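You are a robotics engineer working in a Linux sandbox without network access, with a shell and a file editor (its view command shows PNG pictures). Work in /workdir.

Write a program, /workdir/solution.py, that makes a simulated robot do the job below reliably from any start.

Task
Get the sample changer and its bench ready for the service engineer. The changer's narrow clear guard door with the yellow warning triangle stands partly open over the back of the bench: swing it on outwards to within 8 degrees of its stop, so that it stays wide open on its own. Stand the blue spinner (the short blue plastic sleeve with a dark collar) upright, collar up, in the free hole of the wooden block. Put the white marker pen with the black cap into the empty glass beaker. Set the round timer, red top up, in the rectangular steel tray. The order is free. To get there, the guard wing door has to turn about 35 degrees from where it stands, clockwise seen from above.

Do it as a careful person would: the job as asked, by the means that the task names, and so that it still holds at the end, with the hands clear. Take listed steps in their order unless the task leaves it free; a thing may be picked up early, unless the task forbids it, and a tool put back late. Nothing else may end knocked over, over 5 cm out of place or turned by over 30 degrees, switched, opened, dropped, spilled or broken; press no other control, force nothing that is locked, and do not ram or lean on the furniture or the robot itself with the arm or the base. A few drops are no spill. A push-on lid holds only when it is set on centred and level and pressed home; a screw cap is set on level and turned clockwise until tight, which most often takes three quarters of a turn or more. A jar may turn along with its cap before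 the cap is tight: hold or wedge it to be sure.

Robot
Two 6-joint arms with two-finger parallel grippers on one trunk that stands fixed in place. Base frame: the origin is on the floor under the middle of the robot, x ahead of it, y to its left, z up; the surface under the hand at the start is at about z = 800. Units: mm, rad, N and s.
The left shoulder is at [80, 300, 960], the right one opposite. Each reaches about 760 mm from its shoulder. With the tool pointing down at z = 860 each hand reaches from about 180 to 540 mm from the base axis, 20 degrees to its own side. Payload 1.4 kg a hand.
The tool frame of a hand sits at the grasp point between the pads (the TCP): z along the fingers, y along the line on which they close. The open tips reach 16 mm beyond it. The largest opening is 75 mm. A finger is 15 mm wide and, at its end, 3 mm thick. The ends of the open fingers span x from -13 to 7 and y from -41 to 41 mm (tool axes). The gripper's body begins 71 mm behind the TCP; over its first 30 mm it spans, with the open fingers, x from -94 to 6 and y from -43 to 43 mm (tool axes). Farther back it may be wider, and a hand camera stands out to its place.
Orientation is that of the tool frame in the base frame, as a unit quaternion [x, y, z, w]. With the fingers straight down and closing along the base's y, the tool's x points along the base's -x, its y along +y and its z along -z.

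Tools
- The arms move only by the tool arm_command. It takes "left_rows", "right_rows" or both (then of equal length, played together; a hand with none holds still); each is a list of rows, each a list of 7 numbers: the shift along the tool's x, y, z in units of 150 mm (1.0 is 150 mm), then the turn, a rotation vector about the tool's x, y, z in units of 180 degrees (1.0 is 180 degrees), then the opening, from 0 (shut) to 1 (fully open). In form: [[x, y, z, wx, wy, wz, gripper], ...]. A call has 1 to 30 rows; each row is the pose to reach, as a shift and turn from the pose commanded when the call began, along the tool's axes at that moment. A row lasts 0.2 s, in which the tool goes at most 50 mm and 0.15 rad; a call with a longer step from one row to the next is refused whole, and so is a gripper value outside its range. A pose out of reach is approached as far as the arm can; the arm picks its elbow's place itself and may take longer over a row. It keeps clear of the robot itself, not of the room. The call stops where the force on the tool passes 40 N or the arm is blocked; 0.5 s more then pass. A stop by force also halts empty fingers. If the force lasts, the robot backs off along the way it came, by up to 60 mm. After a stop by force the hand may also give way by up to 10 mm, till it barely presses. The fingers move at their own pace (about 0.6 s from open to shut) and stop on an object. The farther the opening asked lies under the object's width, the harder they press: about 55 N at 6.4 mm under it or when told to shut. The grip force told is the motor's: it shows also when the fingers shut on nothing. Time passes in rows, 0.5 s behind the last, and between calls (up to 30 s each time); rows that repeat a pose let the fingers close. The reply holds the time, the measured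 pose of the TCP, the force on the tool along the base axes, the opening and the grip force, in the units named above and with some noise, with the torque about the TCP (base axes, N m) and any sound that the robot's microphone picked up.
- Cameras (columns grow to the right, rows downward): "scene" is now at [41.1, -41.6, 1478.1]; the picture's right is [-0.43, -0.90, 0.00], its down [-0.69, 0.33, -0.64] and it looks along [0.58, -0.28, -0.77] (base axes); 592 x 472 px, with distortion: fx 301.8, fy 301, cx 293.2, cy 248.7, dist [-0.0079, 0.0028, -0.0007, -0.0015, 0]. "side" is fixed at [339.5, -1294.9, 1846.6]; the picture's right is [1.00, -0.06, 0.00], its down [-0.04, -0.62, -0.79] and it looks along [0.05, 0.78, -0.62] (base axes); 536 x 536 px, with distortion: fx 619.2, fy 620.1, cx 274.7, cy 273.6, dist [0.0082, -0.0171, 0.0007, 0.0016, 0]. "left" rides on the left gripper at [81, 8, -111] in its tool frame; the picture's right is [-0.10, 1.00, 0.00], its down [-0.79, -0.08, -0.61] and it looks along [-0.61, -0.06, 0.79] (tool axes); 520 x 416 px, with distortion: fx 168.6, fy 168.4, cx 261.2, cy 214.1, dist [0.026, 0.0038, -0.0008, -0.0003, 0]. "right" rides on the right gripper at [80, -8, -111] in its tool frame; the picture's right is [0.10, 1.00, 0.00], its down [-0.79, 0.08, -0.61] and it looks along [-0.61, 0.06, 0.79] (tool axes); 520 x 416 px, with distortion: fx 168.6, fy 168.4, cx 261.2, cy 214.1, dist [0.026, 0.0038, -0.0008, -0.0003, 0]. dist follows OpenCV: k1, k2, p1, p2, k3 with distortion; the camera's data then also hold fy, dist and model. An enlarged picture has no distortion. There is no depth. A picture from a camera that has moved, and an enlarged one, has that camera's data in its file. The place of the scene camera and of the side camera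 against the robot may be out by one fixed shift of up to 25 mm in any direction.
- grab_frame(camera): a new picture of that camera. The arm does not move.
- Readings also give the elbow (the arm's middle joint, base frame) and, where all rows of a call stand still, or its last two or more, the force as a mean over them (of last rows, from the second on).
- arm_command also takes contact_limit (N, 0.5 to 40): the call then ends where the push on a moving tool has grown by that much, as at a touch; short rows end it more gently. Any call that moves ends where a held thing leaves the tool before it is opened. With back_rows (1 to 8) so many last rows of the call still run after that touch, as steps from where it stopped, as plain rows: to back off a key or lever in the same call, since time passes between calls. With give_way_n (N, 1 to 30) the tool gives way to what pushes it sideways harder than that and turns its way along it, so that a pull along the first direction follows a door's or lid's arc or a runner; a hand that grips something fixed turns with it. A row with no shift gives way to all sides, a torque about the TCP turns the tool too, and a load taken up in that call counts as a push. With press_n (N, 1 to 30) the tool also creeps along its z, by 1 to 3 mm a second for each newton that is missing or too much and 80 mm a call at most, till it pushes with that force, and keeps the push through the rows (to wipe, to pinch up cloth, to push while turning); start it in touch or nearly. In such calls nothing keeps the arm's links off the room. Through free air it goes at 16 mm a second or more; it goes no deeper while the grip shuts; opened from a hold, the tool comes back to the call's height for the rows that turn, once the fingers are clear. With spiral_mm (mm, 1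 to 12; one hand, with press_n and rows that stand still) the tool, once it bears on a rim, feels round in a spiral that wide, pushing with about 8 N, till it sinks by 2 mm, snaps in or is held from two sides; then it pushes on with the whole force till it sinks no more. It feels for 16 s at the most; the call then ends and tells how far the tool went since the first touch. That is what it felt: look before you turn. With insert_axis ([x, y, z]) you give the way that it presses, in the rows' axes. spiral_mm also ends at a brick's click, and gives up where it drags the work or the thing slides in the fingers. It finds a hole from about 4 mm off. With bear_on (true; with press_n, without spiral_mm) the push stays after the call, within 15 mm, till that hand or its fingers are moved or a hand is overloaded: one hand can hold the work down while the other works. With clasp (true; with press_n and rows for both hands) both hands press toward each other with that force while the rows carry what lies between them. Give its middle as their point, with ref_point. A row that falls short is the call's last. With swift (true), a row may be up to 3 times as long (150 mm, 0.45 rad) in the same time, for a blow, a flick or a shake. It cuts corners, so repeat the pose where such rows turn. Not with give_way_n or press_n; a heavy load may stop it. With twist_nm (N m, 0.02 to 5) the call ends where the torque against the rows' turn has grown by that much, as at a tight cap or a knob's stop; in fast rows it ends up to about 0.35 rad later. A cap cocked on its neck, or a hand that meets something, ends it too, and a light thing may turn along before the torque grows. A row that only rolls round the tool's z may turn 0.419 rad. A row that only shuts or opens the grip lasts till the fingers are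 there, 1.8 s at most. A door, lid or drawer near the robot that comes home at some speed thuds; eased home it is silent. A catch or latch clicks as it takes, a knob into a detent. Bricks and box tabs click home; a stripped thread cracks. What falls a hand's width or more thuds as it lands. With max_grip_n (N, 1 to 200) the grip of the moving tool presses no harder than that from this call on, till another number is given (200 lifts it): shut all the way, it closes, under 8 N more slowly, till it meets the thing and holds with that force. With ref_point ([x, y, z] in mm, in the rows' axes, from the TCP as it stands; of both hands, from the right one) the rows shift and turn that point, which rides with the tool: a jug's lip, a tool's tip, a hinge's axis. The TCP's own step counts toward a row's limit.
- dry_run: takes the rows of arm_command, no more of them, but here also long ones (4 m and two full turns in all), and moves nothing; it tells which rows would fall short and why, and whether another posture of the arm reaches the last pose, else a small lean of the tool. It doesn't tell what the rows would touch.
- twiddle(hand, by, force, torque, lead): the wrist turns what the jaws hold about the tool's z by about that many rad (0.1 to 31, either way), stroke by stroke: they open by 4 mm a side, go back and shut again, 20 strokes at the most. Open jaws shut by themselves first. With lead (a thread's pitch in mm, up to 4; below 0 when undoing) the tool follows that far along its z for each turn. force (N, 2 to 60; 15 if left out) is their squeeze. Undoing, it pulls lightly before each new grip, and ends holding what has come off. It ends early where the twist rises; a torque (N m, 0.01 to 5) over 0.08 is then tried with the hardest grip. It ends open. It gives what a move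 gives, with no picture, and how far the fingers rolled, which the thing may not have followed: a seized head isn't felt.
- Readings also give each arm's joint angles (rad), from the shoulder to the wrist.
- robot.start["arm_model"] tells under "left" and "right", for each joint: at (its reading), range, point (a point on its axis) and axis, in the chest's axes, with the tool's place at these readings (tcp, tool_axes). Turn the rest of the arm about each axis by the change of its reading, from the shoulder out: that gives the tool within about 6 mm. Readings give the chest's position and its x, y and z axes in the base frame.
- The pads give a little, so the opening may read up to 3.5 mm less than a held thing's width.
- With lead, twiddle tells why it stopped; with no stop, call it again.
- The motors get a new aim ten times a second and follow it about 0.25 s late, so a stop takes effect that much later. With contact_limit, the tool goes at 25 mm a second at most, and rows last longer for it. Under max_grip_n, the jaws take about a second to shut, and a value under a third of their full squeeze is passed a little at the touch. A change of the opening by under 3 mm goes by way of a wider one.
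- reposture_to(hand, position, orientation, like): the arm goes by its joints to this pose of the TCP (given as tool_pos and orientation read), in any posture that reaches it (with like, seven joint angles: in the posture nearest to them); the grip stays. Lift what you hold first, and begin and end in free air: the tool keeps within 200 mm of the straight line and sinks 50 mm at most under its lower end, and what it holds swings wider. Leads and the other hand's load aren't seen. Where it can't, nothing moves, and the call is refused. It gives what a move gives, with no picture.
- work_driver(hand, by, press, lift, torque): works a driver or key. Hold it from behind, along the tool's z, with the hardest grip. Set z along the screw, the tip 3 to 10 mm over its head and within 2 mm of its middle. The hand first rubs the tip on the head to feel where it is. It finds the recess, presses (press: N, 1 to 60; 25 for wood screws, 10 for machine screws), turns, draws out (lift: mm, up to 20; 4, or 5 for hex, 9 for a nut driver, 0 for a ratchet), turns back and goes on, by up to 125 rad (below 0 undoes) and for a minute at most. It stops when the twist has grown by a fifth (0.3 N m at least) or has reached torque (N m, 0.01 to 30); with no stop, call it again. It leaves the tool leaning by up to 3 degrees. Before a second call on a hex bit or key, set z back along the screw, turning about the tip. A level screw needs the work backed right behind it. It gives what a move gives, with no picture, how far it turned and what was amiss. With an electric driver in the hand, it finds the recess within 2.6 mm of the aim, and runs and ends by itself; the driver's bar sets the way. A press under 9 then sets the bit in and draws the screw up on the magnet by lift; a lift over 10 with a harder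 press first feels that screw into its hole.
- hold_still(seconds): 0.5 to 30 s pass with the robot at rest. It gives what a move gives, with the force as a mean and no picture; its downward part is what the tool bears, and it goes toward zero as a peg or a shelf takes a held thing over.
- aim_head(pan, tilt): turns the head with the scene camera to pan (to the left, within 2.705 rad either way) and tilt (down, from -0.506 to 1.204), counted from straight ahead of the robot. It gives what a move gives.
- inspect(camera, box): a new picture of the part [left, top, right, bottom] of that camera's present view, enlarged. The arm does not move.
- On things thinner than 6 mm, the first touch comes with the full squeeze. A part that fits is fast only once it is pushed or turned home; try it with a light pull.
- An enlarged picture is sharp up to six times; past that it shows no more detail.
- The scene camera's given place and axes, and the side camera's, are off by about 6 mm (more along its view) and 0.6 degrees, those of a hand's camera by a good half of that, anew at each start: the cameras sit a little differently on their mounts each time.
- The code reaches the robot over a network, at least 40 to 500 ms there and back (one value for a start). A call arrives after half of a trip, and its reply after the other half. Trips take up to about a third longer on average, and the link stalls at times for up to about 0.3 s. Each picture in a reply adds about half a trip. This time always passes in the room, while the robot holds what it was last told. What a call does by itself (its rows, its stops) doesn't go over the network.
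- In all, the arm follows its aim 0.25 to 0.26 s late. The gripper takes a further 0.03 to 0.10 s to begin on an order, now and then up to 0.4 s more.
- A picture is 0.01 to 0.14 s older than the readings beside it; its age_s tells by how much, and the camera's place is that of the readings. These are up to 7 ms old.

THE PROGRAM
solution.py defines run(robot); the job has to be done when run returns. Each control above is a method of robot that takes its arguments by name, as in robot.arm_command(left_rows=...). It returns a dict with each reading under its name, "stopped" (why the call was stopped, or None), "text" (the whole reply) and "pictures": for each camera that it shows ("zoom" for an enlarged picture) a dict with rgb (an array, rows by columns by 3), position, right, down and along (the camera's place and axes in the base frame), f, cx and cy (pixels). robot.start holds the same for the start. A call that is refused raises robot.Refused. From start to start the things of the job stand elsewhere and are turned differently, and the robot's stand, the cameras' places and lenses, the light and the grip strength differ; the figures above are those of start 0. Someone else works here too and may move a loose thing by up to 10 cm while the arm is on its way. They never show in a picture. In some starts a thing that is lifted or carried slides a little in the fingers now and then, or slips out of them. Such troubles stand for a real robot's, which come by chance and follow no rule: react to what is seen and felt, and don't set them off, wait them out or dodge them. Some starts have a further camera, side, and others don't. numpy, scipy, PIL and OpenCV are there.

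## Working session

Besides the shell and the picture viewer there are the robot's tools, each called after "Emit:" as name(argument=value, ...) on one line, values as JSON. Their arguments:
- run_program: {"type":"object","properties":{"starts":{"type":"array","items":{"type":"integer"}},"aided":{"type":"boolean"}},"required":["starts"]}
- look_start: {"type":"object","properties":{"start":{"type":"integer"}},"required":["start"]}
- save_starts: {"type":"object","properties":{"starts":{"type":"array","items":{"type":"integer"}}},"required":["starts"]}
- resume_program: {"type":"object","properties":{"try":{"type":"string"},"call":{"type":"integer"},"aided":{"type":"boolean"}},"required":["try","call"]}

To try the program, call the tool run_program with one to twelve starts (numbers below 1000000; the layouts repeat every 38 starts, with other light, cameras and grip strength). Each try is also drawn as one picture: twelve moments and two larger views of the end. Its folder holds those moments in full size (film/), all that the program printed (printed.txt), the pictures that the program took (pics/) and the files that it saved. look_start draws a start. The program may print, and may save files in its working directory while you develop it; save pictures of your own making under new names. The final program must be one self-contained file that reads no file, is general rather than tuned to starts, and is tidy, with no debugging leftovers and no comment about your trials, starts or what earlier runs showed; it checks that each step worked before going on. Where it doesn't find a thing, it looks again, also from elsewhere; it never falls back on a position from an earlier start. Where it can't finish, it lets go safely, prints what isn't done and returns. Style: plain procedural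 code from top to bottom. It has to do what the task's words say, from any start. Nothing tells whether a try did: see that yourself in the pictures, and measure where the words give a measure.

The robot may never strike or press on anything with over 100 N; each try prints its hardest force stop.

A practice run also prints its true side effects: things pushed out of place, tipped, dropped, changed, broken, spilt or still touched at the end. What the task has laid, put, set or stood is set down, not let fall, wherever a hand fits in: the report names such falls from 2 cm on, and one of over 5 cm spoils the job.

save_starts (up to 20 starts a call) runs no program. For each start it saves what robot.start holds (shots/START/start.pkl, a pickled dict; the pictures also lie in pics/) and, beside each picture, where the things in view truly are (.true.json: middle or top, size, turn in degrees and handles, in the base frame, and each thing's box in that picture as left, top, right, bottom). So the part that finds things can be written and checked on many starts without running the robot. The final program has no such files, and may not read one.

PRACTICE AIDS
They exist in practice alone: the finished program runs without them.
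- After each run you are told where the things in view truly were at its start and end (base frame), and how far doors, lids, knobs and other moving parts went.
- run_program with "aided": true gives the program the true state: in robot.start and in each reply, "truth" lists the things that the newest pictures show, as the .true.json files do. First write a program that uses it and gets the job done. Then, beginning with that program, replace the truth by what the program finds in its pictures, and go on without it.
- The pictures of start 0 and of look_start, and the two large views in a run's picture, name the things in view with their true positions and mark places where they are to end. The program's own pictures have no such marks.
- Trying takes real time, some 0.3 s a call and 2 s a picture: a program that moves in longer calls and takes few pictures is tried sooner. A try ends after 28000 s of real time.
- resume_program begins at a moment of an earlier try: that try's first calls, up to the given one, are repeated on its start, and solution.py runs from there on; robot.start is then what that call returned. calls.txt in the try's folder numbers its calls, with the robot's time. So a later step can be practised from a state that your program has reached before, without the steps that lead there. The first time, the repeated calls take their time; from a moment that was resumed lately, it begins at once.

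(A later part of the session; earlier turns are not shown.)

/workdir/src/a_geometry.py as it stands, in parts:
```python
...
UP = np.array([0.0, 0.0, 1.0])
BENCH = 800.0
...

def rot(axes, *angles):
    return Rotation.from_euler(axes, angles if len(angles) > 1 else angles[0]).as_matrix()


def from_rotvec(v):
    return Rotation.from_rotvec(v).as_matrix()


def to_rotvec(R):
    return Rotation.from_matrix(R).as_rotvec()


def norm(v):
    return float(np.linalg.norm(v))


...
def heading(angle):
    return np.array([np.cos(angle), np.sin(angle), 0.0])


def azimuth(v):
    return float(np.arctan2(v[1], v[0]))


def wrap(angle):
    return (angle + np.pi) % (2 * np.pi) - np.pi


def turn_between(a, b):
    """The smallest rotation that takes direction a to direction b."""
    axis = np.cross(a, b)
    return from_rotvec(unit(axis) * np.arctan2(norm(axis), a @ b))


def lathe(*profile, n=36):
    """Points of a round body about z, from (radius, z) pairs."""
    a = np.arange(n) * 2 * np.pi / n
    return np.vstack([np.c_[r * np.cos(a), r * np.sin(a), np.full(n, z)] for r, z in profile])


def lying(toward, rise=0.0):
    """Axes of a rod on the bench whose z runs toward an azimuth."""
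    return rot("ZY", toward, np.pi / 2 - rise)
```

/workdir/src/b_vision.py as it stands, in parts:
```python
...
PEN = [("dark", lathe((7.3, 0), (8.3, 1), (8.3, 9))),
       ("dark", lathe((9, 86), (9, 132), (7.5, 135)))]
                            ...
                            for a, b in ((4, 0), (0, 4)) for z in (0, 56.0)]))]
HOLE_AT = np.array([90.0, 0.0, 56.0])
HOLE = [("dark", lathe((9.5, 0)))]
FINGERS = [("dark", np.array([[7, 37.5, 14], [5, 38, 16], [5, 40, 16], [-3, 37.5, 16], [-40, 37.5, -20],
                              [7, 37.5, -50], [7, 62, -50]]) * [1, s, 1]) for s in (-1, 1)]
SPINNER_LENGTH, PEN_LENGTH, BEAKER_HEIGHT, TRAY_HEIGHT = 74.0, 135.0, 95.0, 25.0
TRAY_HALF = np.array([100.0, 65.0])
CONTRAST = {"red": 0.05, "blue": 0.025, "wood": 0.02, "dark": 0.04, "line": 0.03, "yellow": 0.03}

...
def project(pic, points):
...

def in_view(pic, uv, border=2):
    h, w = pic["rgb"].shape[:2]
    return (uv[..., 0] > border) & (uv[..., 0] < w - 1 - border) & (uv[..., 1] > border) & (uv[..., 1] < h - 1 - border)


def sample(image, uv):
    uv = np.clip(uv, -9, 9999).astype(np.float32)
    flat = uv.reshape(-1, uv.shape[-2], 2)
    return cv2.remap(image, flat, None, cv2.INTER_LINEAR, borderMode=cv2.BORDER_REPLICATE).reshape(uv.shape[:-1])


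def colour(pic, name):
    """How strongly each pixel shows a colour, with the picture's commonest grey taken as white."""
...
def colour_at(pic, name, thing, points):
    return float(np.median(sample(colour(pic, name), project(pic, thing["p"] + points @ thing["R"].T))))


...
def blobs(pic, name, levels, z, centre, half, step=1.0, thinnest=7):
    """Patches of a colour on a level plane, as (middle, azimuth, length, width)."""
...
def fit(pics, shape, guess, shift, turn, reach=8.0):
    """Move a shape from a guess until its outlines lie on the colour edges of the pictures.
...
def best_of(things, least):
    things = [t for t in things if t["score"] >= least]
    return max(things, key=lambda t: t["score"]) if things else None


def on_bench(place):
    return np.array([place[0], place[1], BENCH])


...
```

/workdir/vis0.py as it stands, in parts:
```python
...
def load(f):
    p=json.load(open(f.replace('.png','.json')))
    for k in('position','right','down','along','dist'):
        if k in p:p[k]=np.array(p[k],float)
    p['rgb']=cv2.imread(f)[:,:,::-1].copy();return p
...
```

```bash
cd /workdir; python3 - <<'E'
import re
s=open('src/a_geometry.py').read()
s=s.replace('''def rot(axes, *angles):
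    return Rotation.from_euler(axes, angles if len(angles) > 1 else angles[0]).as_matrix()


def from_rotvec(v):
    return Rotation.from_rotvec(v).as_matrix()
''','''def from_rotvec(v):
    return cv2.Rodrigues(np.asarray(v, float))[0]


def rot(axes, *angles):
    """Turns about the named axes, each axis as the turns before have left it."""
    R = np.eye(3)
    for axis, angle in zip(axes, angles):
        R = R @ from_rotvec([angle * (axis == name) for name in "XYZ"])
    return R
''')
s=s.replace('''def turn_between(a, b):''','''def circle(count):
    return np.arange(count) * 2 * np.pi / count


def turn_between(a, b):''').replace("    a = np.arange(n) * 2 * np.pi / n\n","    a = circle(n)\n")
s=s.rstrip()+'''


def relative(thing, p, R):
    """A thing's place and axes in the frame that has its origin at p and the axes R."""
    return dict(thing, p=R.T @ (thing["p"] - p), R=R.T @ thing["R"])


def absolute(thing, p, R):
    return dict(thing, p=p + R @ thing["p"], R=R @ thing["R"])


def point(thing, local):
    return thing["p"] + np.asarray(local, float) @ thing["R"].T


'''
open('src/a_geometry.py','w').write(s)

s=open('src/b_vision.py').read()
s=s.replace('''FINGERS = [("dark", np.array([[7, 37.5, 14], [5, 38, 16], [5, 40, 16], [-3, 37.5, 16], [-40, 37.5, -20],
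                              [7, 37.5, -50], [7, 62, -50]]) * [1, s, 1]) for s in (-1, 1)]
''','''FINGERS = [("dark", np.array([[6.7, 38, 16], [-5, 36.8, 10], [-42, 40.2, -20], [7, 55.7, -45]]) * [1, s, 1])
           for s in (-1, 1)]
''')
s=s.replace('''CONTRAST =''','''# The door's origin is on the floor under its hinge, with x toward the free edge and y toward its back.
DOOR_SIGN = np.array([130.0, 12.0, 923.0])
DOOR_CORNER = np.array([222.0, 24.0, 1040.0])
DOOR_EDGES = np.array([[[14, 5, 873], [222, 5, 873]], [[14, 5, 893], [202, 5, 893]], [[44, 24, 893], [178, 24, 893]],
                       [[203, 5, 893], [203, 5, 1050]], [[222, 24, 873], [222, 24, 1050]],
                       [[14, 5, 873], [14, 5, 1050]]])
CONTRAST =''')
s=s.replace('project(pic, thing["p"] + points @ thing["R"].T)','project(pic, point(thing, points))')
s=s.replace('''def in_view(''','''def reframed(pic, p, R):
    """A picture with its camera given in the frame that has its origin at p and the axes R."""
    return dict(pic, position=R.T @ (pic["position"] - p), **{k: R.T @ pic[k] for k in ("right", "down", "along")})


def in_view(''')
s=s.rstrip()+'''


def door_about(pic, local, place, slack):
    """The door whose frame best lies on the picture's edges, with one point of it near a given place."""
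    light, things = colour(pic, "light"), []
    edges = np.linspace(DOOR_EDGES[:, 0], DOOR_EDGES[:, 1], 30, axis=1) - local
    shifts = np.array([[x, y, 0] for x in np.arange(-slack, slack + 1, 1.5) for y in np.arange(-slack, slack + 1, 1.5)])
    for angle in np.radians(np.arange(-172, -98, 1.0)):
        R = rot("Z", angle)
        uv = project(pic, place + shifts[:, None, None] + edges @ R.T)
        across = (uv[:, :, -1:] - uv[:, :, :1])[..., ::-1] * [1, -1]
        across /= np.linalg.norm(across, axis=-1, keepdims=True)
        scores = np.minimum(np.abs(sample(light, uv + across) - sample(light, uv - across)) / 0.06, 1).mean((1, 2))
        things.append({"p": place + shifts[scores.argmax()] - R @ local, "R": R, "score": scores.max()})
    return best_of(things, 0.0)


def find_door(pic, centre, half):
    return best_of([door_about(pic, DOOR_SIGN, middle, 4.5)
                    for middle, _, length, width in blobs(pic, "yellow", (0.12,), DOOR_SIGN[2], centre, half)
                    if 20 < length < 55 and 9 < width < 36], 0.5)


def spinner_in_block(pic, block):
    """Whether a collar stands over the hole, with no blue sleeve showing under it."""
    return (colour_at(pic, "wood", block, HOLE_AT + lathe((7, 24), n=12)) < 0.05
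            and colour_at(pic, "dark", block, HOLE_AT + lathe((5, 6), n=12)) > 0.4
            and colour_at(pic, "blue", block, HOLE_AT + lathe((3, 0), n=12)) < 0.12)


def pen_in_beaker(pic, beaker):
    """Whether a pen leans in the beaker, cap up."""
    cap = lathe((4, 95), (4, 110), (4, 125), n=6)
    guesses = [{"p": beaker["p"] + 7 * UP - 20 * heading(toward), "R": rot("ZY", toward, lean)}
               for toward in circle(30) for lean in (0.15, 0.3, 0.45)]
    guesses.sort(key=lambda g: -sample(colour(pic, "dark"), project(pic, point(g, cap))).mean())
    pens = [fit([pic], PEN, guess, (8, 8, 2), 0.1) for guess in guesses[:5]]
    return best_of([pen for pen in pens if colour_at(pic, "dark", pen, cap) > 0.5
                    and norm((pen["p"] - beaker["p"])[:2]) < 33], 0.35) is not None


'''
open('src/b_vision.py','w').write(s)
E
cat > src/c_arms.py <<'E'
# ---------------------------------------------------------------- the arms

WRIST = np.array([-44.0, 0.0, -166.6])
UPPER_ARM, FOREARM, WRIST_LINK, ELBOW_SET = 264.0, 252.2, 74.0, 0.24
LOW = np.array([-2.4, -1.53, 0.04, -1.53, -1.53, -2.05])
HIGH = np.array([2.4, 2.05, 3.05, 1.53, 1.53, 2.05])
DRAWN_IN = [-0.3, 1.7, 1.2, 0.0, 0.0]
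OPEN = 75.0

state = {}
things = {}


class Trouble(Exception):
    """A step did not go as planned."""


def tool(toward, tilt=0.0):
    """Tool axes with the camera's side toward an azimuth and the fingers down, leaning to that side by tilt."""
    return rot("ZY", toward + np.pi, np.pi + tilt)


def shoulder(hand):
    return np.array([60.0, 300.0 * SIDE[hand], 960.0])


def joints(hand, p, R):
    """The joint angles for a tool pose, and how far they are from the nearest stop."""
    wrist = p + R @ WRIST - shoulder(hand)
    pan = azimuth(wrist)
    M = rot("Z", -pan) @ R
    pitch = np.arctan2(M[0, 2], M[2, 2]) % (2 * np.pi)
    out, up = norm(wrist[:2]) - 20 - WRIST_LINK * np.sin(pitch), wrist[2] - WRIST_LINK * np.cos(pitch)
    bend = np.arccos(np.clip((out ** 2 + up ** 2 - UPPER_ARM ** 2 - FOREARM ** 2) / (2 * UPPER_ARM * FOREARM), -1, 1))
    lift = np.arctan2(out, up) - np.arctan2(FOREARM * np.sin(bend), UPPER_ARM + FOREARM * np.cos(bend))
    q = np.array([pan, lift, bend + ELBOW_SET, pitch - lift - bend - ELBOW_SET,
                  -np.arcsin(np.clip(M[1, 2], -1, 1)), np.arctan2(M[1, 0], M[1, 1])])
    return q, min((q - LOW).min(), (HIGH - q).min(), bend - 0.25)


def chain(hand, q):
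    """The tool pose for joint angles."""
    links = np.array([20, UPPER_ARM, FOREARM, WRIST_LINK])
    slopes = np.array([np.pi / 2, q[1], q[1] + q[2] - ELBOW_SET, sum(q[1:4])])
    R = rot("ZYXZ", q[0], slopes[3], q[4], q[5])
    return shoulder(hand) + links @ np.sin(slopes) * heading(q[0]) + links @ np.cos(slopes) * UP - R @ WRIST, R


def pose(hand):
    now = state["now"]
    return np.array(now[hand + "_tool_pos"], float), Rotation.from_quat(now[hand + "_orientation"]).as_matrix()


def holding(hand):
    return state["grip"][hand] == 0 and state["now"][hand + "_opening"] > 8


def rows(hand, path):
    """Rows from the measured pose, so that each move also makes up for what the soft joints left undone."""
    p0, R0 = pose(hand)
    return {hand + "_rows": [[*(R0.T @ (p - p0) / 150), *(to_rotvec(R0.T @ R) / np.pi), state["grip"][hand] / OPEN]
                             for p, R in path]}


def in_reach(hand, path):
    some = [path[i] for i in np.unique(np.linspace(len(path) - 1, 0, 20).astype(int))]
    try:
        return "fall short" not in state["robot"].dry_run(**rows(hand, some))["text"]
    except state["robot"].Refused:
        return False


def follow(hand, path, **options):
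    """Move through a list of poses. With a contact limit, tells whether a touch ended the move."""
    for first in range(0, len(path), 25):
        part, held = path[first:first + 25], holding(hand)
        state["now"] = state["robot"].arm_command(**rows(hand, part), **options)
        log_move(hand, part, options)  #D
        if held and not holding(hand):
            raise Trouble("it slipped from the fingers")
        if state["now"]["stopped"] and "contact_limit" in options:
            return True
        if state["now"]["stopped"]:
            raise Trouble(state["now"]["stopped"])
        if "out of reach" in state["now"]["text"] and norm(pose(hand)[0] - part[-1][0]) > 20:
            raise Trouble("the arm fell short")
    return False


def line(start, end, step=25.0):
    (p0, R0), (p1, R1) = start, end
    turn = to_rotvec(R0.T @ R1)
    count = int(max(1, np.ceil(norm(p1 - p0) / step), np.ceil(norm(turn) / 0.09)))
    return [(p0 + share * (p1 - p0), R0 @ from_rotvec(share * turn)) for share in np.arange(1, count + 1) / count]


def swing(hand, q0, q1):
    """Poses along an even turn of all joints."""
    trial = [chain(hand, q) for q in np.linspace(q0, q1, 11)]
    count = 10 * max(max(norm(b[0] - a[0]) / 30, norm(b[1] - a[1]) / 0.13) for a, b in zip(trial, trial[1:]))
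    return [chain(hand, q) for q in np.linspace(q0, q1, int(count) + 2)[1:]]


def glide(hand, p, R, step=25.0, **options):
    return follow(hand, line(pose(hand), (p, R), step), **options)


def nudge(hand, shift, step=25.0, **options):
    p, R = pose(hand)
    return glide(hand, p + shift, R, step, **options)


def settle(hand, p, R, within=1.5, step=15.0):
    """Go to a pose in free air, correcting until the readings are there."""
    for _ in range(3):
        glide(hand, p, R, step)
        at, axes = pose(hand)
        if norm(at - p) < within and norm(to_rotvec(axes.T @ R)) < 0.02:
            break


def set_grip(hand, opening):
    state["grip"][hand] = opening
    follow(hand, [pose(hand)] * 4)


E
cat > src/d_plan.py <<'E'
# ---------------------------------------------------------------- choosing grasps and ways

# Upright obstacles in each thing's level frame: middle x, y, half length, half width, rounding, height.
# The row stands for the racks and the gauge that flank the block.
OUTLINES = {
    "timer": [(0, 0, 0, 0, 32, 58)],
    "spinner": [(37, 0, 27, 0, 13, 26)],
    "pen": [(67, 0, 59, 0, 10, 20)],
    "beaker": [(0, 0, 0, 0, 39, 96)],
    "filled beaker": [(0, 0, 0, 0, 55, 140)],
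    "tray": [(0, 62, 97, 0, 4, 26), (0, -62, 97, 0, 4, 26), (97, 0, 0, 62, 4, 26), (-97, 0, 0, 62, 4, 26)],
    "block": [(0, 0, 116, 26, 0, 57), (-22, 0, 68, 0, 13, 81)],
    "filled block": [(90, 0, 0, 0, 13, 81)],
    "row": [(-280, -15, 122, 26, 0, 71), (-280, -15, 100, 0, 8, 190), (210, 10, 0, 0, 37, 30),
            (210, 10, 0, 0, 20, 133), (405, 40, 93, 49, 0, 68), (0, 210, 300, 70, 0, 45)],
}
# Spheres that cover each carried thing: height along its axis, radius.
BULK = {"timer": [(28, 36)], "spinner": [(8, 9), (30, 10), (60, 13)], "pen": [(s, 10) for s in range(8, 135, 20)]}
# Where the tool grips: how far along the thing's axis, and how far above that point.
GRIP_AT = {"timer": (53.0, -31.0), "spinner": (68.0, 8.0), "pen": (118.0, 11.5)}
GRIP_OPENING = {"timer": OPEN, "spinner": 44.0, "pen": 38.0}
LOOSE_OPENING = {"timer": OPEN, "spinner": 38.0, "pen": 36.0}
# A rod can be stood up only when the camera looks down it to its lower end and the fingers lean that way.
ROD_TILT, PEN_LEAN = 0.52, 0.24
FINAL_GRASPS = {"timer": [(turn, tilt) for turn in circle(24) for tilt in (0.0, -0.3)],
                "spinner": [(0.0, ROD_TILT)], "pen": [(0.0, ROD_TILT)]}
SHIFT_GRASPS = [(turn, tilt) for turn in (0.0, np.pi) for tilt in (0.0, -0.3, 0.3)]
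WAY_IN = {"timer": 60.0, "spinner": 90.0, "pen": 120.0}


def hand_spheres(opening):
    """Spheres (x, y, z, radius) in the tool frame that cover the fingers, the body and the camera."""
    fingers = [(x, side * (opening / 2 + thick), z, 0) for side in (-1, 1)
               for z, back, thick in ((16, -8, 3), (0, -25, 6), (-20, -45, 10), (-35, -57, 18), (-50, -70, 27),
                                      (-68, -94, 27)) for x in np.linspace(back, 7, 5)]
    body = [(x, y, z, 0) for x in np.linspace(-94, 6, 5) for y in (-43, -15, 15, 43) for z in (-71, -101)]
    wrist = [(-44, 0, z, 33) for z in (-120, -150, -180, -210)]
    camera = [(x, 0, -135, 10) for x in (0, 20, 40, 60)] + [(88, 0, -128, 32)]
    return np.array(fingers + body + wrist + camera, float)


def thing_spheres(name, thing):
    return np.array([[*point(thing, [0, 0, s]), radius] for s, radius in BULK[name]])


def placed(spheres, p, R):
    return np.c_[p + spheres[:, :3] @ R.T, spheres[:, 3]]


def obstacles(*but):
    """Rows of middle x, y, cosine and sine of the turn, half length, half width, rounding and top."""
    found = [[*shoulder(hand)[:2], 1, 0, 0, 0, 45, 1000] for hand in SIDE]
    for name, thing in things.items():
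        if name in OUTLINES and name not in but:
            R = rot("Z", azimuth(thing["R"][:, 2 if name in ("spinner", "pen") else 0]))
            found += [[*(thing["p"] + R @ [x, y, 0])[:2], *R[:2, 0], a, b, r, BENCH + height]
                      for x, y, a, b, r, height in OUTLINES[name]]
    return np.array(found)


def clearance(spheres, around):
    x, y, cos, sin, a, b, rounding, top = around.T
    dx, dy = spheres[:, :1] - x, spheres[:, 1:2] - y
    beside = np.hypot(np.maximum(np.abs(dx * cos + dy * sin) - a, 0), np.maximum(np.abs(dy * cos - dx * sin) - b, 0))
    beside, above = beside - rounding, spheres[:, 2:3] - top
    gaps = np.hypot(np.maximum(beside, 0), np.maximum(above, 0)) + np.minimum(np.maximum(beside, above), 0)
    return float((gaps - spheres[:, 3:]).min())


def ease(hand, p, R, spheres, around, way_in):
    """How freely a hand comes down to a pose: 1 is roomy, below 0 it meets a thing or a joint's stop."""
    reach = (min(joints(hand, p + h * UP, R)[1] for h in (0, way_in)) - 0.06) / 0.3
    if reach < 0:
        return reach - 1
    room = (clearance(placed(spheres, p, R), around) - 3) / 22
    return min(reach, room, 1) * (1 + 0.04 * (min(reach, 3) + np.clip(room, 0, 2)))


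def grasp_pose(name, thing, turn, tilt):
    along, above = GRIP_AT[name]
    toward = turn if name == "timer" else azimuth(-thing["R"][:, 2]) + turn
    return point(thing, [0, 0, along]) + above * UP, tool(toward, tilt)


def stand(held, foot, axis, R):
    """The tool pose, turned as little as may be from R, that stands a held thing at foot along axis."""
    R = turn_between(R @ held["R"][:, 2], axis) @ R
    return foot - R @ held["p"], R


def final_pose(name, held, toward):
    """The tool pose with the held thing in its place and the camera's side toward an azimuth."""
    if name == "timer":
        return stand(held, things["tray"]["p"] + 2 * UP, UP, tool(toward))
    R = tool(toward, ROD_TILT - np.pi / 2)
    if name == "spinner":
        return stand(held, point(things["block"], HOLE_AT) - HOLE_DEPTH * UP, UP, R)
    return stand(held, things["beaker"]["p"] + 6 * UP - 12 * heading(toward), rot("ZY", toward, PEN_LEAN)[:, 2], R)


def placings(name, hand, held):
    """The ways to bring a held thing to its place, best first, as (ease, azimuth of the camera's side)."""
    spheres, around = hand_spheres(LOOSE_OPENING[name]), obstacles(name)
    spheres = spheres[spheres[:, 2] < (20 if name == "timer" else -10)]
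    return sorted(((ease(hand, *final_pose(name, held, toward), spheres, around, WAY_IN[name]), toward)
                   for toward in circle(48)), reverse=True)


def plans(name):
    """Ways to go on with a thing, best first, as (ease, hand, turn, tilt, spot).

    With no spot, the grasp serves to put the thing in its place. Else the thing is
    to be laid down at the spot first, where a grasp that serves is easier.
    """
    thing, spheres, around = things[name], hand_spheres(GRIP_OPENING[name]), obstacles(name)
    placing = {(hand, tilt): placings(name, hand, relative(thing, *grasp_pose(name, thing, 0.0, tilt)))[0][0]
               for hand in SIDE for tilt in {tilt for _, tilt in FINAL_GRASPS[name]}}

    def grasp_ease(where, hand, turn, tilt):
        return ease(hand, *grasp_pose(name, where, turn, tilt), spheres, around, 90.0)

    def direct(where, grasps):
        return [(min(grasp_ease(where, hand, turn, tilt), placing[hand, tilt]) - 0.3 * max(-tilt, 0), hand, turn, tilt, None)
                for hand in SIDE for turn, tilt in grasps if placing[hand, tilt] > 0]

    found = direct(thing, FINAL_GRASPS[name])
    if max([plan[0] for plan in found], default=-1) < 0.45:
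        holds = FINAL_GRASPS[name][::3] if name == "timer" else SHIFT_GRASPS
        holds = [(grasp_ease(thing, hand, *hold), hand, *hold) for hand in SIDE for hold in holds]
        holds = sorted((hold for hold in holds if hold[0] > 0), reverse=True)[:4]
        for cost, spot in spots(name, thing):
            room = (clearance(thing_spheres(name, spot), around) - 10) / 22
            if room > 0:
                then = max([plan[0] for plan in direct(spot, FINAL_GRASPS[name][::5])], default=-1)
                found += [(0.6 * min(first, room, then, grasp_ease(spot, *hold)) - cost, *hold, spot)
                          for first, *hold in holds if then > 0]
    return sorted((plan for plan in found if plan[0] > 0), key=lambda plan: -plan[0])


def spots(name, thing):
    """Poses on the bench that a thing might be laid down in, each with a small cost for the way there."""
    grip = point(thing, [0, 0, GRIP_AT[name][0]])
    for x in things["row"]["p"][0] - np.array([130, 170, 210, 250]):
        for y in grip[1] + np.array([0, -50, 50, -110, 110, -180, 180]):
            for angle in [0.0] if name == "timer" else wrap(circle(18)):
                R = rot("Z", angle)
                spot = dict(thing, p=[x, y, grip[2]] + R @ (thing["p"] - grip), R=R @ thing["R"])
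                if spot["p"][0] > things["row"]["p"][0] - 300:
                    yield 0.0005 * np.hypot(x - grip[0], y - grip[1]) + 0.03 * abs(angle), spot


def ways(hand, start, goal, spheres, around):
    """Ways between two poses, the lowest clear one first: straight up, across by the joints, straight down."""
    ends = []
    for p, R in (start, goal):
        raised = [(h, (p + h * UP, R), *joints(hand, p + h * UP, R)) for h in (0, 25, 50, 80, 120, 170)]
        ends.append([(h, at, q) for h, at, q, margin in raised if margin > 0.04 or h == 0])
    found = []
    for h0, a, q0 in ends[0]:
        for h1, b, q1 in ends[1]:
            swept = np.vstack([placed(spheres, *chain(hand, q)) for q in np.linspace(q0, q1, 20)])
            room = min(clearance(swept, around), (swept[:, 2] - swept[:, 3]).min() - BENCH + 3)
            found.append((min(room, 28) - 0.02 * (h0 + h1), a, q0, q1, b))
    for room, a, q0, q1, b in sorted(found, key=lambda way: -way[0])[:8]:
        log("way room %.0f lift %.0f %.0f" % (room, a[0][2] - start[0][2], b[0][2] - goal[0][2]))  #D
        if room > 0:
            yield [line(start, a)] * (a[0][2] > start[0][2]) + [swing(hand, q0, q1)] + [line(b, goal)] * (b[0][2] > goal[0][2])


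def travel(hand, p, R):
    name, held = state["held"] if holding(hand) else (None, None)
    spheres = hand_spheres(state["now"][hand + "_opening"])
    if name:
        spheres = np.vstack([spheres, thing_spheres(name, held)])
    for way in ways(hand, pose(hand), (p, R), spheres, obstacles(name)):
        if in_reach(hand, sum(way, [])):
            for part in way:
                follow(hand, part)
            return
    raise Trouble("no clear way")


def parked(hand):
    """The posture with the arm drawn in and turned aside, out of the head camera's sight of the bench."""
    return np.array([1.7 * SIDE[hand], *DRAWN_IN])


E
sed -i 's/^HOLE_AT = np.array(\[90.0, 0.0, 56.0\])/HOLE_AT, HOLE_DEPTH = np.array([90.0, 0.0, 56.0]), 50.0/' src/b_vision.py
cat > t14.py <<'E'
import glob,pickle,time,sys
log=lambda *a:None
for f in sorted(glob.glob('/workdir/src/[a-d]_*.py')): exec(open(f).read())
np.set_printoptions(precision=0,suppress=True,linewidth=200)
L=pickle.load(open('layouts.pkl','rb'))
def setup(d):
    things.clear();o=np.array([d['piv'][0]-816,d['piv'][1],0])
    things['block']={'p':np.array([520,-50,800.])+o,'R':rot('Z',-np.pi/2)};things['row']=dict(things['block'])
    things['spinner']={'p':np.array([350,-49,808.])+o,'R':lying(np.pi,.09)}
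    things['pen']={'p':np.array([270,137.5,809.])+o,'R':lying(-np.pi/2)}
    things['beaker']={'p':on_bench(d['beaker']),'R':np.eye(3)};things['timer']={'p':on_bench(d['timer']),'R':np.eye(3)}
    things['tray']={'p':on_bench(d['tray']),'R':rot('Z',np.radians(d['trayyaw']))}
def show(n,P):
    if not P: return n[:3]+' NONE'
    e,h,turn,tilt,spot=P[0];s='%s %.2f %s t%.0f/%.0f'%(n[:3],e,h[0],np.degrees(turn),np.degrees(tilt))
    if spot: s+=' ->%s az%.0f'%((point(spot,[0,0,GRIP_AT[n][0]])-point(things[n],[0,0,GRIP_AT[n][0]]))[:2],np.degrees(azimuth(-spot['R'][:,2])));things[n]=spot;s+=' then '+show(n,plans(n))
    else:
        pl=placings(n,h,relative(things[n],*grasp_pose(n,things[n],turn,tilt)))[0];s+=' pl %.2f@%.0f'%(pl[0],np.degrees(wrap(pl[1]-np.pi)))
    return s
if __name__=='__main__':
  for d in L:
    setup(d);t0=time.time();s=''
    for n in('timer','spinner','pen'):
        s+=' | '+show(n,plans(n))
        if n=='timer': things[n]=dict(things['tray'])
        else: things.pop(n)
    print('%2d'%d['i'],s,'%.1fs'%(time.time()-t0))
E
python3 t14.py
```

```text
 0  | tim 1.03 r t120/-17 pl 1.14@15 | spi 0.57 r t180/-17 ->[-12. -50.] az-20 then spi 1.07 r t0/30 pl 1.16@45 | pen 0.64 r t180/-17 ->[  0. -50.] az110 then pen 1.13 r t0/30 pl 1.14@83 0.7s
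 1  | tim 1.07 r t165/-17 pl 1.16@-60 | spi 0.51 r t180/-17 ->[-12. -50.] az-40 then spi 1.11 r t0/30 pl 1.16@38 | pen 0.61 l t0/-17 ->[   0. -110.] az110 then pen 1.14 r t0/30 pl 1.14@15 0.5s
 2  | tim 1.06 r t165/-17 pl 1.15@30 | spi 0.58 l t180/-17 ->[28.  0.] az20 then spi 1.05 l t0/30 pl 1.05@15 | pen 0.63 l t0/-17 ->[40. -0.] az130 then pen 1.12 r t0/30 pl 1.16@60 0.9s
 3  | tim 1.06 r t150/-17 pl 1.15@-68 | spi 0.57 r t180/-17 ->[-12. -50.] az-20 then spi 1.13 r t0/30 pl 1.16@38 | pen 0.65 r t180/-17 ->[ 0. -0.] az30 then pen 1.13 l t0/30 pl 1.13@-75 0.7s
 4  | tim 1.06 r t225/-17 pl 1.15@-15 | spi 0.58 r t0/30 pl 1.16@38 | pen 0.78 l t0/30 pl 1.02@-52 0.1s
 5  | tim 1.03 r t165/-17 pl 1.12@8 | spi 0.58 l t180/-17 ->[28.  0.] az20 then spi 1.05 l t0/30 pl 1.05@15 | pen 0.64 r t180/-17 ->[ 0. -0.] az50 then pen 1.10 l t0/30 pl 1.10@15 0.8s
 6  | tim 1.06 r t255/-17 pl 1.15@8 | spi 0.57 r t180/-17 ->[-12. -50.] az-20 then spi 1.13 r t0/30 pl 1.16@30 | pen 0.64 r t180/-17 ->[ 0. -0.] az30 then pen 1.13 l t0/30 pl 1.13@-8 0.7s
 7  | tim 1.07 r t225/-17 pl 1.16@38 | spi 0.58 r t0/30 pl 1.16@38 | pen 0.82 l t0/30 pl 1.09@-38 0.1s
 8  | tim 1.07 r t240/-17 pl 1.17@-15 | spi 0.57 r t180/-17 ->[-12. -50.] az-20 then spi 1.13 r t0/30 pl 1.16@38 | pen 0.63 r t180/-17 ->[ 0. -0.] az30 then pen 1.12 l t0/30 pl 1.12@-8 0.8s
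 9  | tim 1.05 r t150/-17 pl 1.14@45 | spi 0.57 r t180/-17 ->[-12. -50.] az-20 then spi 1.13 r t0/30 pl 1.16@38 | pen 0.64 l t0/-17 ->[40.  0.] az130 then pen 1.13 r t0/30 pl 1.16@30 0.8s
10  | tim 1.05 r t270/-17 pl 1.14@15 | spi 0.57 r t180/-17 ->[-12. -50.] az-20 then spi 1.13 r t0/30 pl 1.16@38 | pen 0.64 l t0/-17 ->[40.  0.] az130 then pen 1.13 r t0/30 pl 1.15@30 0.8s
11  | tim 1.04 r t180/-17 pl 1.13@-75 | spi 0.58 r t0/30 pl 1.16@38 | pen 0.82 l t0/30 pl 0.98@38 0.1s
12  | tim 1.05 r t225/-17 pl 1.14@-98 | spi 0.57 r t180/-17 ->[-12. -50.] az-20 then spi 1.13 r t0/30 pl 1.16@38 | pen 0.62 l t0/-17 ->[ 40. -50.] az130 then pen 1.13 r t0/30 pl 1.14@75 0.8s
13  | tim 1.07 r t180/-17 pl 1.16@-22 | spi 0.56 r t180/-17 ->[-12. -50.] az-40 then spi 1.11 r t0/30 pl 1.16@38 | pen 0.65 r t180/-17 ->[ 0. -0.] az30 then pen 1.14 l t0/30 pl 1.15@-8 0.7s
14  | tim 1.03 r t120/-17 pl 1.12@-22 | spi 0.57 r t180/-17 ->[-12. -50.] az-20 then spi 1.13 r t0/30 pl 1.16@38 | pen 0.64 l t0/-17 ->[40.  0.] az130 then pen 1.13 r t0/30 pl 1.16@83 0.8s
15  | tim 1.07 r t165/-17 pl 1.16@-60 | spi 0.45 r t180/-17 ->[-12. -50.] az-40 then spi 1.11 r t0/30 pl 1.16@38 | pen 0.20 l t0/0 ->[ 0. -0.] az110 then pen 0.46 r t0/30 pl 1.14@75 0.6s
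16  | tim 1.07 r t180/-17 pl 1.16@8 | spi 0.58 l t180/-17 ->[28.  0.] az20 then spi 1.05 l t0/30 pl 1.05@15 | pen 0.63 l t0/-17 ->[ 40. -50.] az130 then pen 1.13 r t0/30 pl 1.16@83 0.7s
17  | tim 1.05 r t225/-17 pl 1.14@30 | spi 0.57 r t180/-17 ->[-12. -50.] az-20 then spi 1.13 r t0/30 pl 1.16@38 | pen 0.64 l t0/-17 ->[40.  0.] az130 then pen 1.13 r t0/30 pl 1.16@83 0.8s
18  | tim 1.05 r t150/-17 pl 1.15@8 | spi 0.57 r t180/-17 ->[-12. -50.] az-20 then spi 1.13 r t0/30 pl 1.16@38 | pen 0.64 l t0/-17 ->[40.  0.] az130 then pen 1.13 r t0/30 pl 1.16@75 0.9s
19  | tim 1.04 r t285/-17 pl 1.13@-82 | spi 0.58 l t180/-17 ->[28.  0.] az20 then spi 1.05 l t0/30 pl 1.05@15 | pen 0.64 l t0/-17 ->[ 0. -0.] az50 then pen 1.11 l t0/30 pl 1.11@15 0.8s
20  | tim 1.01 l t75/-17 pl 1.10@-8 | spi 0.58 r t0/30 pl 0.93@15 | pen 0.82 l t0/30 pl 1.03@-45 0.2s
21  | tim 1.05 r t165/-17 pl 1.15@-60 | spi 0.57 r t180/-17 ->[-12. -50.] az-20 then spi 1.13 r t0/30 pl 1.16@38 | pen 0.63 l t0/-17 ->[40.  0.] az130 then pen 1.12 r t0/30 pl 1.15@75 0.7s
22  | tim 1.05 r t165/-17 pl 1.14@-68 | spi 0.58 r t0/30 pl 1.16@38 | pen 0.82 l t0/30 pl 1.10@22 0.1s
23  | tim 1.06 r t150/-17 pl 1.15@22 | spi 0.56 r t180/-17 ->[-12. -50.] az-40 then spi 1.11 r t0/30 pl 1.16@38 | pen 0.63 l t0/-17 ->[ 40. -50.] az110 then pen 1.12 r t0/30 pl 1.16@22 0.6s
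24  | tim 1.07 r t165/-17 pl 1.16@-45 | spi 0.56 r t180/-17 ->[-12. -50.] az-40 then spi 1.11 r t0/30 pl 1.16@38 | pen 0.65 r t180/-17 ->[ 0. -0.] az30 then pen 1.14 l t0/30 pl 1.14@-60 0.6s
25  | tim 1.05 r t210/-17 pl 1.14@0 | spi 0.56 r t180/-17 ->[-12. -50.] az-40 then spi 1.12 r t0/30 pl 1.16@38 | pen 0.65 r t180/-17 ->[  0. -50.] az110 then pen 1.14 r t0/30 pl 1.15@68 0.7s
26  | tim 1.05 r t255/-17 pl 1.14@-22 | spi 0.58 r t0/30 pl 1.16@38 | pen 0.82 l t0/30 pl 1.09@-45 0.2s
27  | tim 1.06 r t210/-17 pl 1.15@68 | spi 0.58 r t0/30 pl 1.16@38 | pen 0.82 l t0/30 pl 1.10@22 0.1s
28  | tim 1.02 r t120/-17 pl 1.11@-52 | spi 0.58 l t180/-17 ->[28.  0.] az20 then spi 1.05 l t0/30 pl 1.05@15 | pen 0.63 l t0/-17 ->[40. -0.] az130 then pen 1.12 r t0/30 pl 1.12@60 0.8s
29  | tim 1.05 r t135/-17 pl 1.14@38 | spi 0.56 r t180/-17 ->[-12. -50.] az-40 then spi 1.12 r t0/30 pl 1.16@38 | pen 0.65 r t180/-17 ->[  0. -50.] az110 then pen 1.14 r t0/30 pl 1.16@75 0.7s
30  | tim 1.05 r t165/-17 pl 1.14@-30 | spi 0.57 r t180/-17 ->[-12. -50.] az-20 then spi 1.13 r t0/30 pl 1.16@38 | pen 0.62 l t0/-17 ->[ 40. -50.] az130 then pen 1.13 r t0/30 pl 1.14@75 0.7s
31  | tim 1.05 r t285/-17 pl 1.15@-15 | spi 0.34 r t0/30 pl 1.16@38 | pen 0.29 l t0/17 ->[0. 0.] az70 then pen 0.63 l t0/30 pl 1.08@-68 0.6s
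32  | tim 1.06 r t135/-17 pl 1.15@0 | spi 0.56 r t180/-17 ->[-12. -50.] az-40 then spi 1.12 r t0/30 pl 1.16@38 | pen 0.64 r t180/-17 ->[ 0. -0.] az30 then pen 1.12 l t0/30 pl 1.16@-68 0.6s
33  | tim 1.03 r t240/-17 pl 1.12@-105 | spi 0.56 r t180/-17 ->[-12. -50.] az-40 then spi 1.11 r t0/30 pl 1.16@38 | pen 0.63 l t0/-17 ->[ 40. -50.] az110 then pen 1.12 r t0/30 pl 1.15@52 0.7s
34  | tim 1.07 r t150/-17 pl 1.16@0 | spi 0.57 r t180/-17 ->[-12. -50.] az-20 then spi 1.13 r t0/30 pl 1.16@38 | pen 0.65 r t180/-17 ->[ 0. -0.] az30 then pen 1.13 l t0/30 pl 1.14@-75 0.7s
35  | tim 1.05 r t165/-17 pl 1.14@15 | spi 0.57 r t180/-17 ->[-12. -50.] az-20 then spi 1.13 r t0/30 pl 1.16@38 | pen 0.64 l t0/-17 ->[40.  0.] az130 then pen 1.13 r t0/30 pl 1.16@83 0.9s
36  | tim 1.07 r t225/-17 pl 1.16@-52 | spi 0.57 r t180/-17 ->[-12. -50.] az-20 then spi 1.13 r t0/30 pl 1.16@38 | pen 0.62 r t180/-17 ->[ 40. -50.] az130 then pen 1.13 r t0/30 pl 1.15@83 0.8s
37  | tim 1.04 r t285/-17 pl 1.16@0 | spi 0.58 l t180/-17 ->[28.  0.] az20 then spi 1.05 l t0/30 pl 1.05@15 | pen 0.63 l t0/-17 ->[40. -0.] az130 then pen 1.12 r t0/30 pl 1.16@75 0.8s
```

```bash
cd /workdir; cat > t15.py <<'E'
from t14 import *
np.set_printoptions(precision=2)
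for i in (0,25,3,1,2,4):
    setup(L[i]);print(L[i]['piv'])
    for n in('spinner','pen'):
        for h in SIDE:
            s=''
            for tilt,up in((.52,0),(.52,40),(.52,90),(.2,90),(.4,40)):
                p,R=grasp_pose(n,things[n],0,tilt);q,m=joints(h,p+up*UP,R);s+=' %5.2f(j%d)'%(m,np.argmin(np.minimum(q-LOW,HIGH-q)))
            print('  ',n[:3],h[0],s,'placing %.2f@%.0f'%tuple(np.array(placings(n,h,relative(things[n],*grasp_pose(n,things[n],0,.52)))[0])*[1,57.3]))
E
python3 t15.py
```

```text
[816.0, -50.0, 0.0]
   spi l   0.19(j5)  0.19(j5)  0.19(j5)  0.12(j5)  0.17(j5) placing -0.16@120
   spi r  -0.05(j5) -0.05(j5) -0.05(j5) -0.16(j5) -0.08(j5) placing 1.16@225
   pen l  -0.29(j3) -0.45(j3) -0.54(j3)  0.01(j3) -0.13(j3) placing 1.09@188
   pen r  -0.20(j5) -0.20(j5) -0.20(j5) -0.27(j5) -0.22(j5) placing 1.14@210
[866.0, -50.0, 0.0]
   spi l   0.07(j5)  0.07(j5)  0.07(j5)  0.01(j5)  0.05(j5) placing -2.03@218
   spi r  -0.24(j5) -0.24(j5) -0.24(j5) -0.30(j5) -0.25(j5) placing 1.16@218
   pen l  -0.35(j3) -0.43(j3) -0.52(j3) -0.14(j3) -0.35(j3) placing 1.12@180
   pen r  -0.10(j5) -0.10(j5) -0.10(j5) -0.17(j5) -0.12(j5) placing 1.15@195
[816.0, 0.0, 0.0]
   spi l   0.16(j5)  0.16(j5)  0.16(j5)  0.08(j5)  0.13(j5) placing 0.24@165
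   spi r   0.04(j5)  0.04(j5)  0.04(j5) -0.06(j5)  0.01(j5) placing 1.16@218
   pen l   0.07(j3) -0.05(j3) -0.21(j3)  0.16(j3)  0.10(j3) placing 1.13@105
   pen r  -0.35(j5) -0.35(j5) -0.35(j5) -0.39(j5) -0.36(j5) placing 1.11@180
[866.0, 0.0, 0.0]
   spi l   0.02(j5)  0.02(j5)  0.02(j5) -0.04(j5)  0.00(j5) placing -0.16@150
   spi r  -0.13(j5) -0.13(j5) -0.13(j5) -0.19(j5) -0.15(j5) placing 1.16@218
   pen l  -0.04(j3) -0.16(j3) -0.37(j3)  0.09(j3)  0.02(j3) placing 1.13@113
   pen r  -0.24(j5) -0.24(j5) -0.24(j5) -0.28(j5) -0.25(j5) placing 1.14@195
[816.0, 100.0, 0.0]
   spi l   0.04(j5)  0.04(j5)  0.04(j5) -0.06(j5)  0.01(j5) placing 1.05@195
   spi r   0.16(j5)  0.16(j5)  0.16(j5)  0.08(j5)  0.13(j5) placing 1.16@218
   pen l   0.39(j3)  0.26(j3)  0.10(j3)  0.34(j3)  0.36(j3) placing 1.09@210
   pen r  -0.54(j5) -0.54(j5) -0.54(j5) -0.55(j5) -0.54(j5) placing 1.16@233
[816.0, 200.0, 0.0]
   spi l  -0.19(j5) -0.19(j5) -0.19(j5) -0.31(j5) -0.23(j5) placing 0.48@218
   spi r   0.23(j5)  0.23(j5)  0.23(j5)  0.16(j5)  0.20(j5) placing 1.16@225
   pen l   0.63(j3)  0.47(j3)  0.28(j3)  0.42(j3)  0.54(j3) placing 1.02@128
   pen r  -0.66(j5) -0.66(j5) -0.66(j5) -0.66(j5) -0.65(j5) placing 1.16@225
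```

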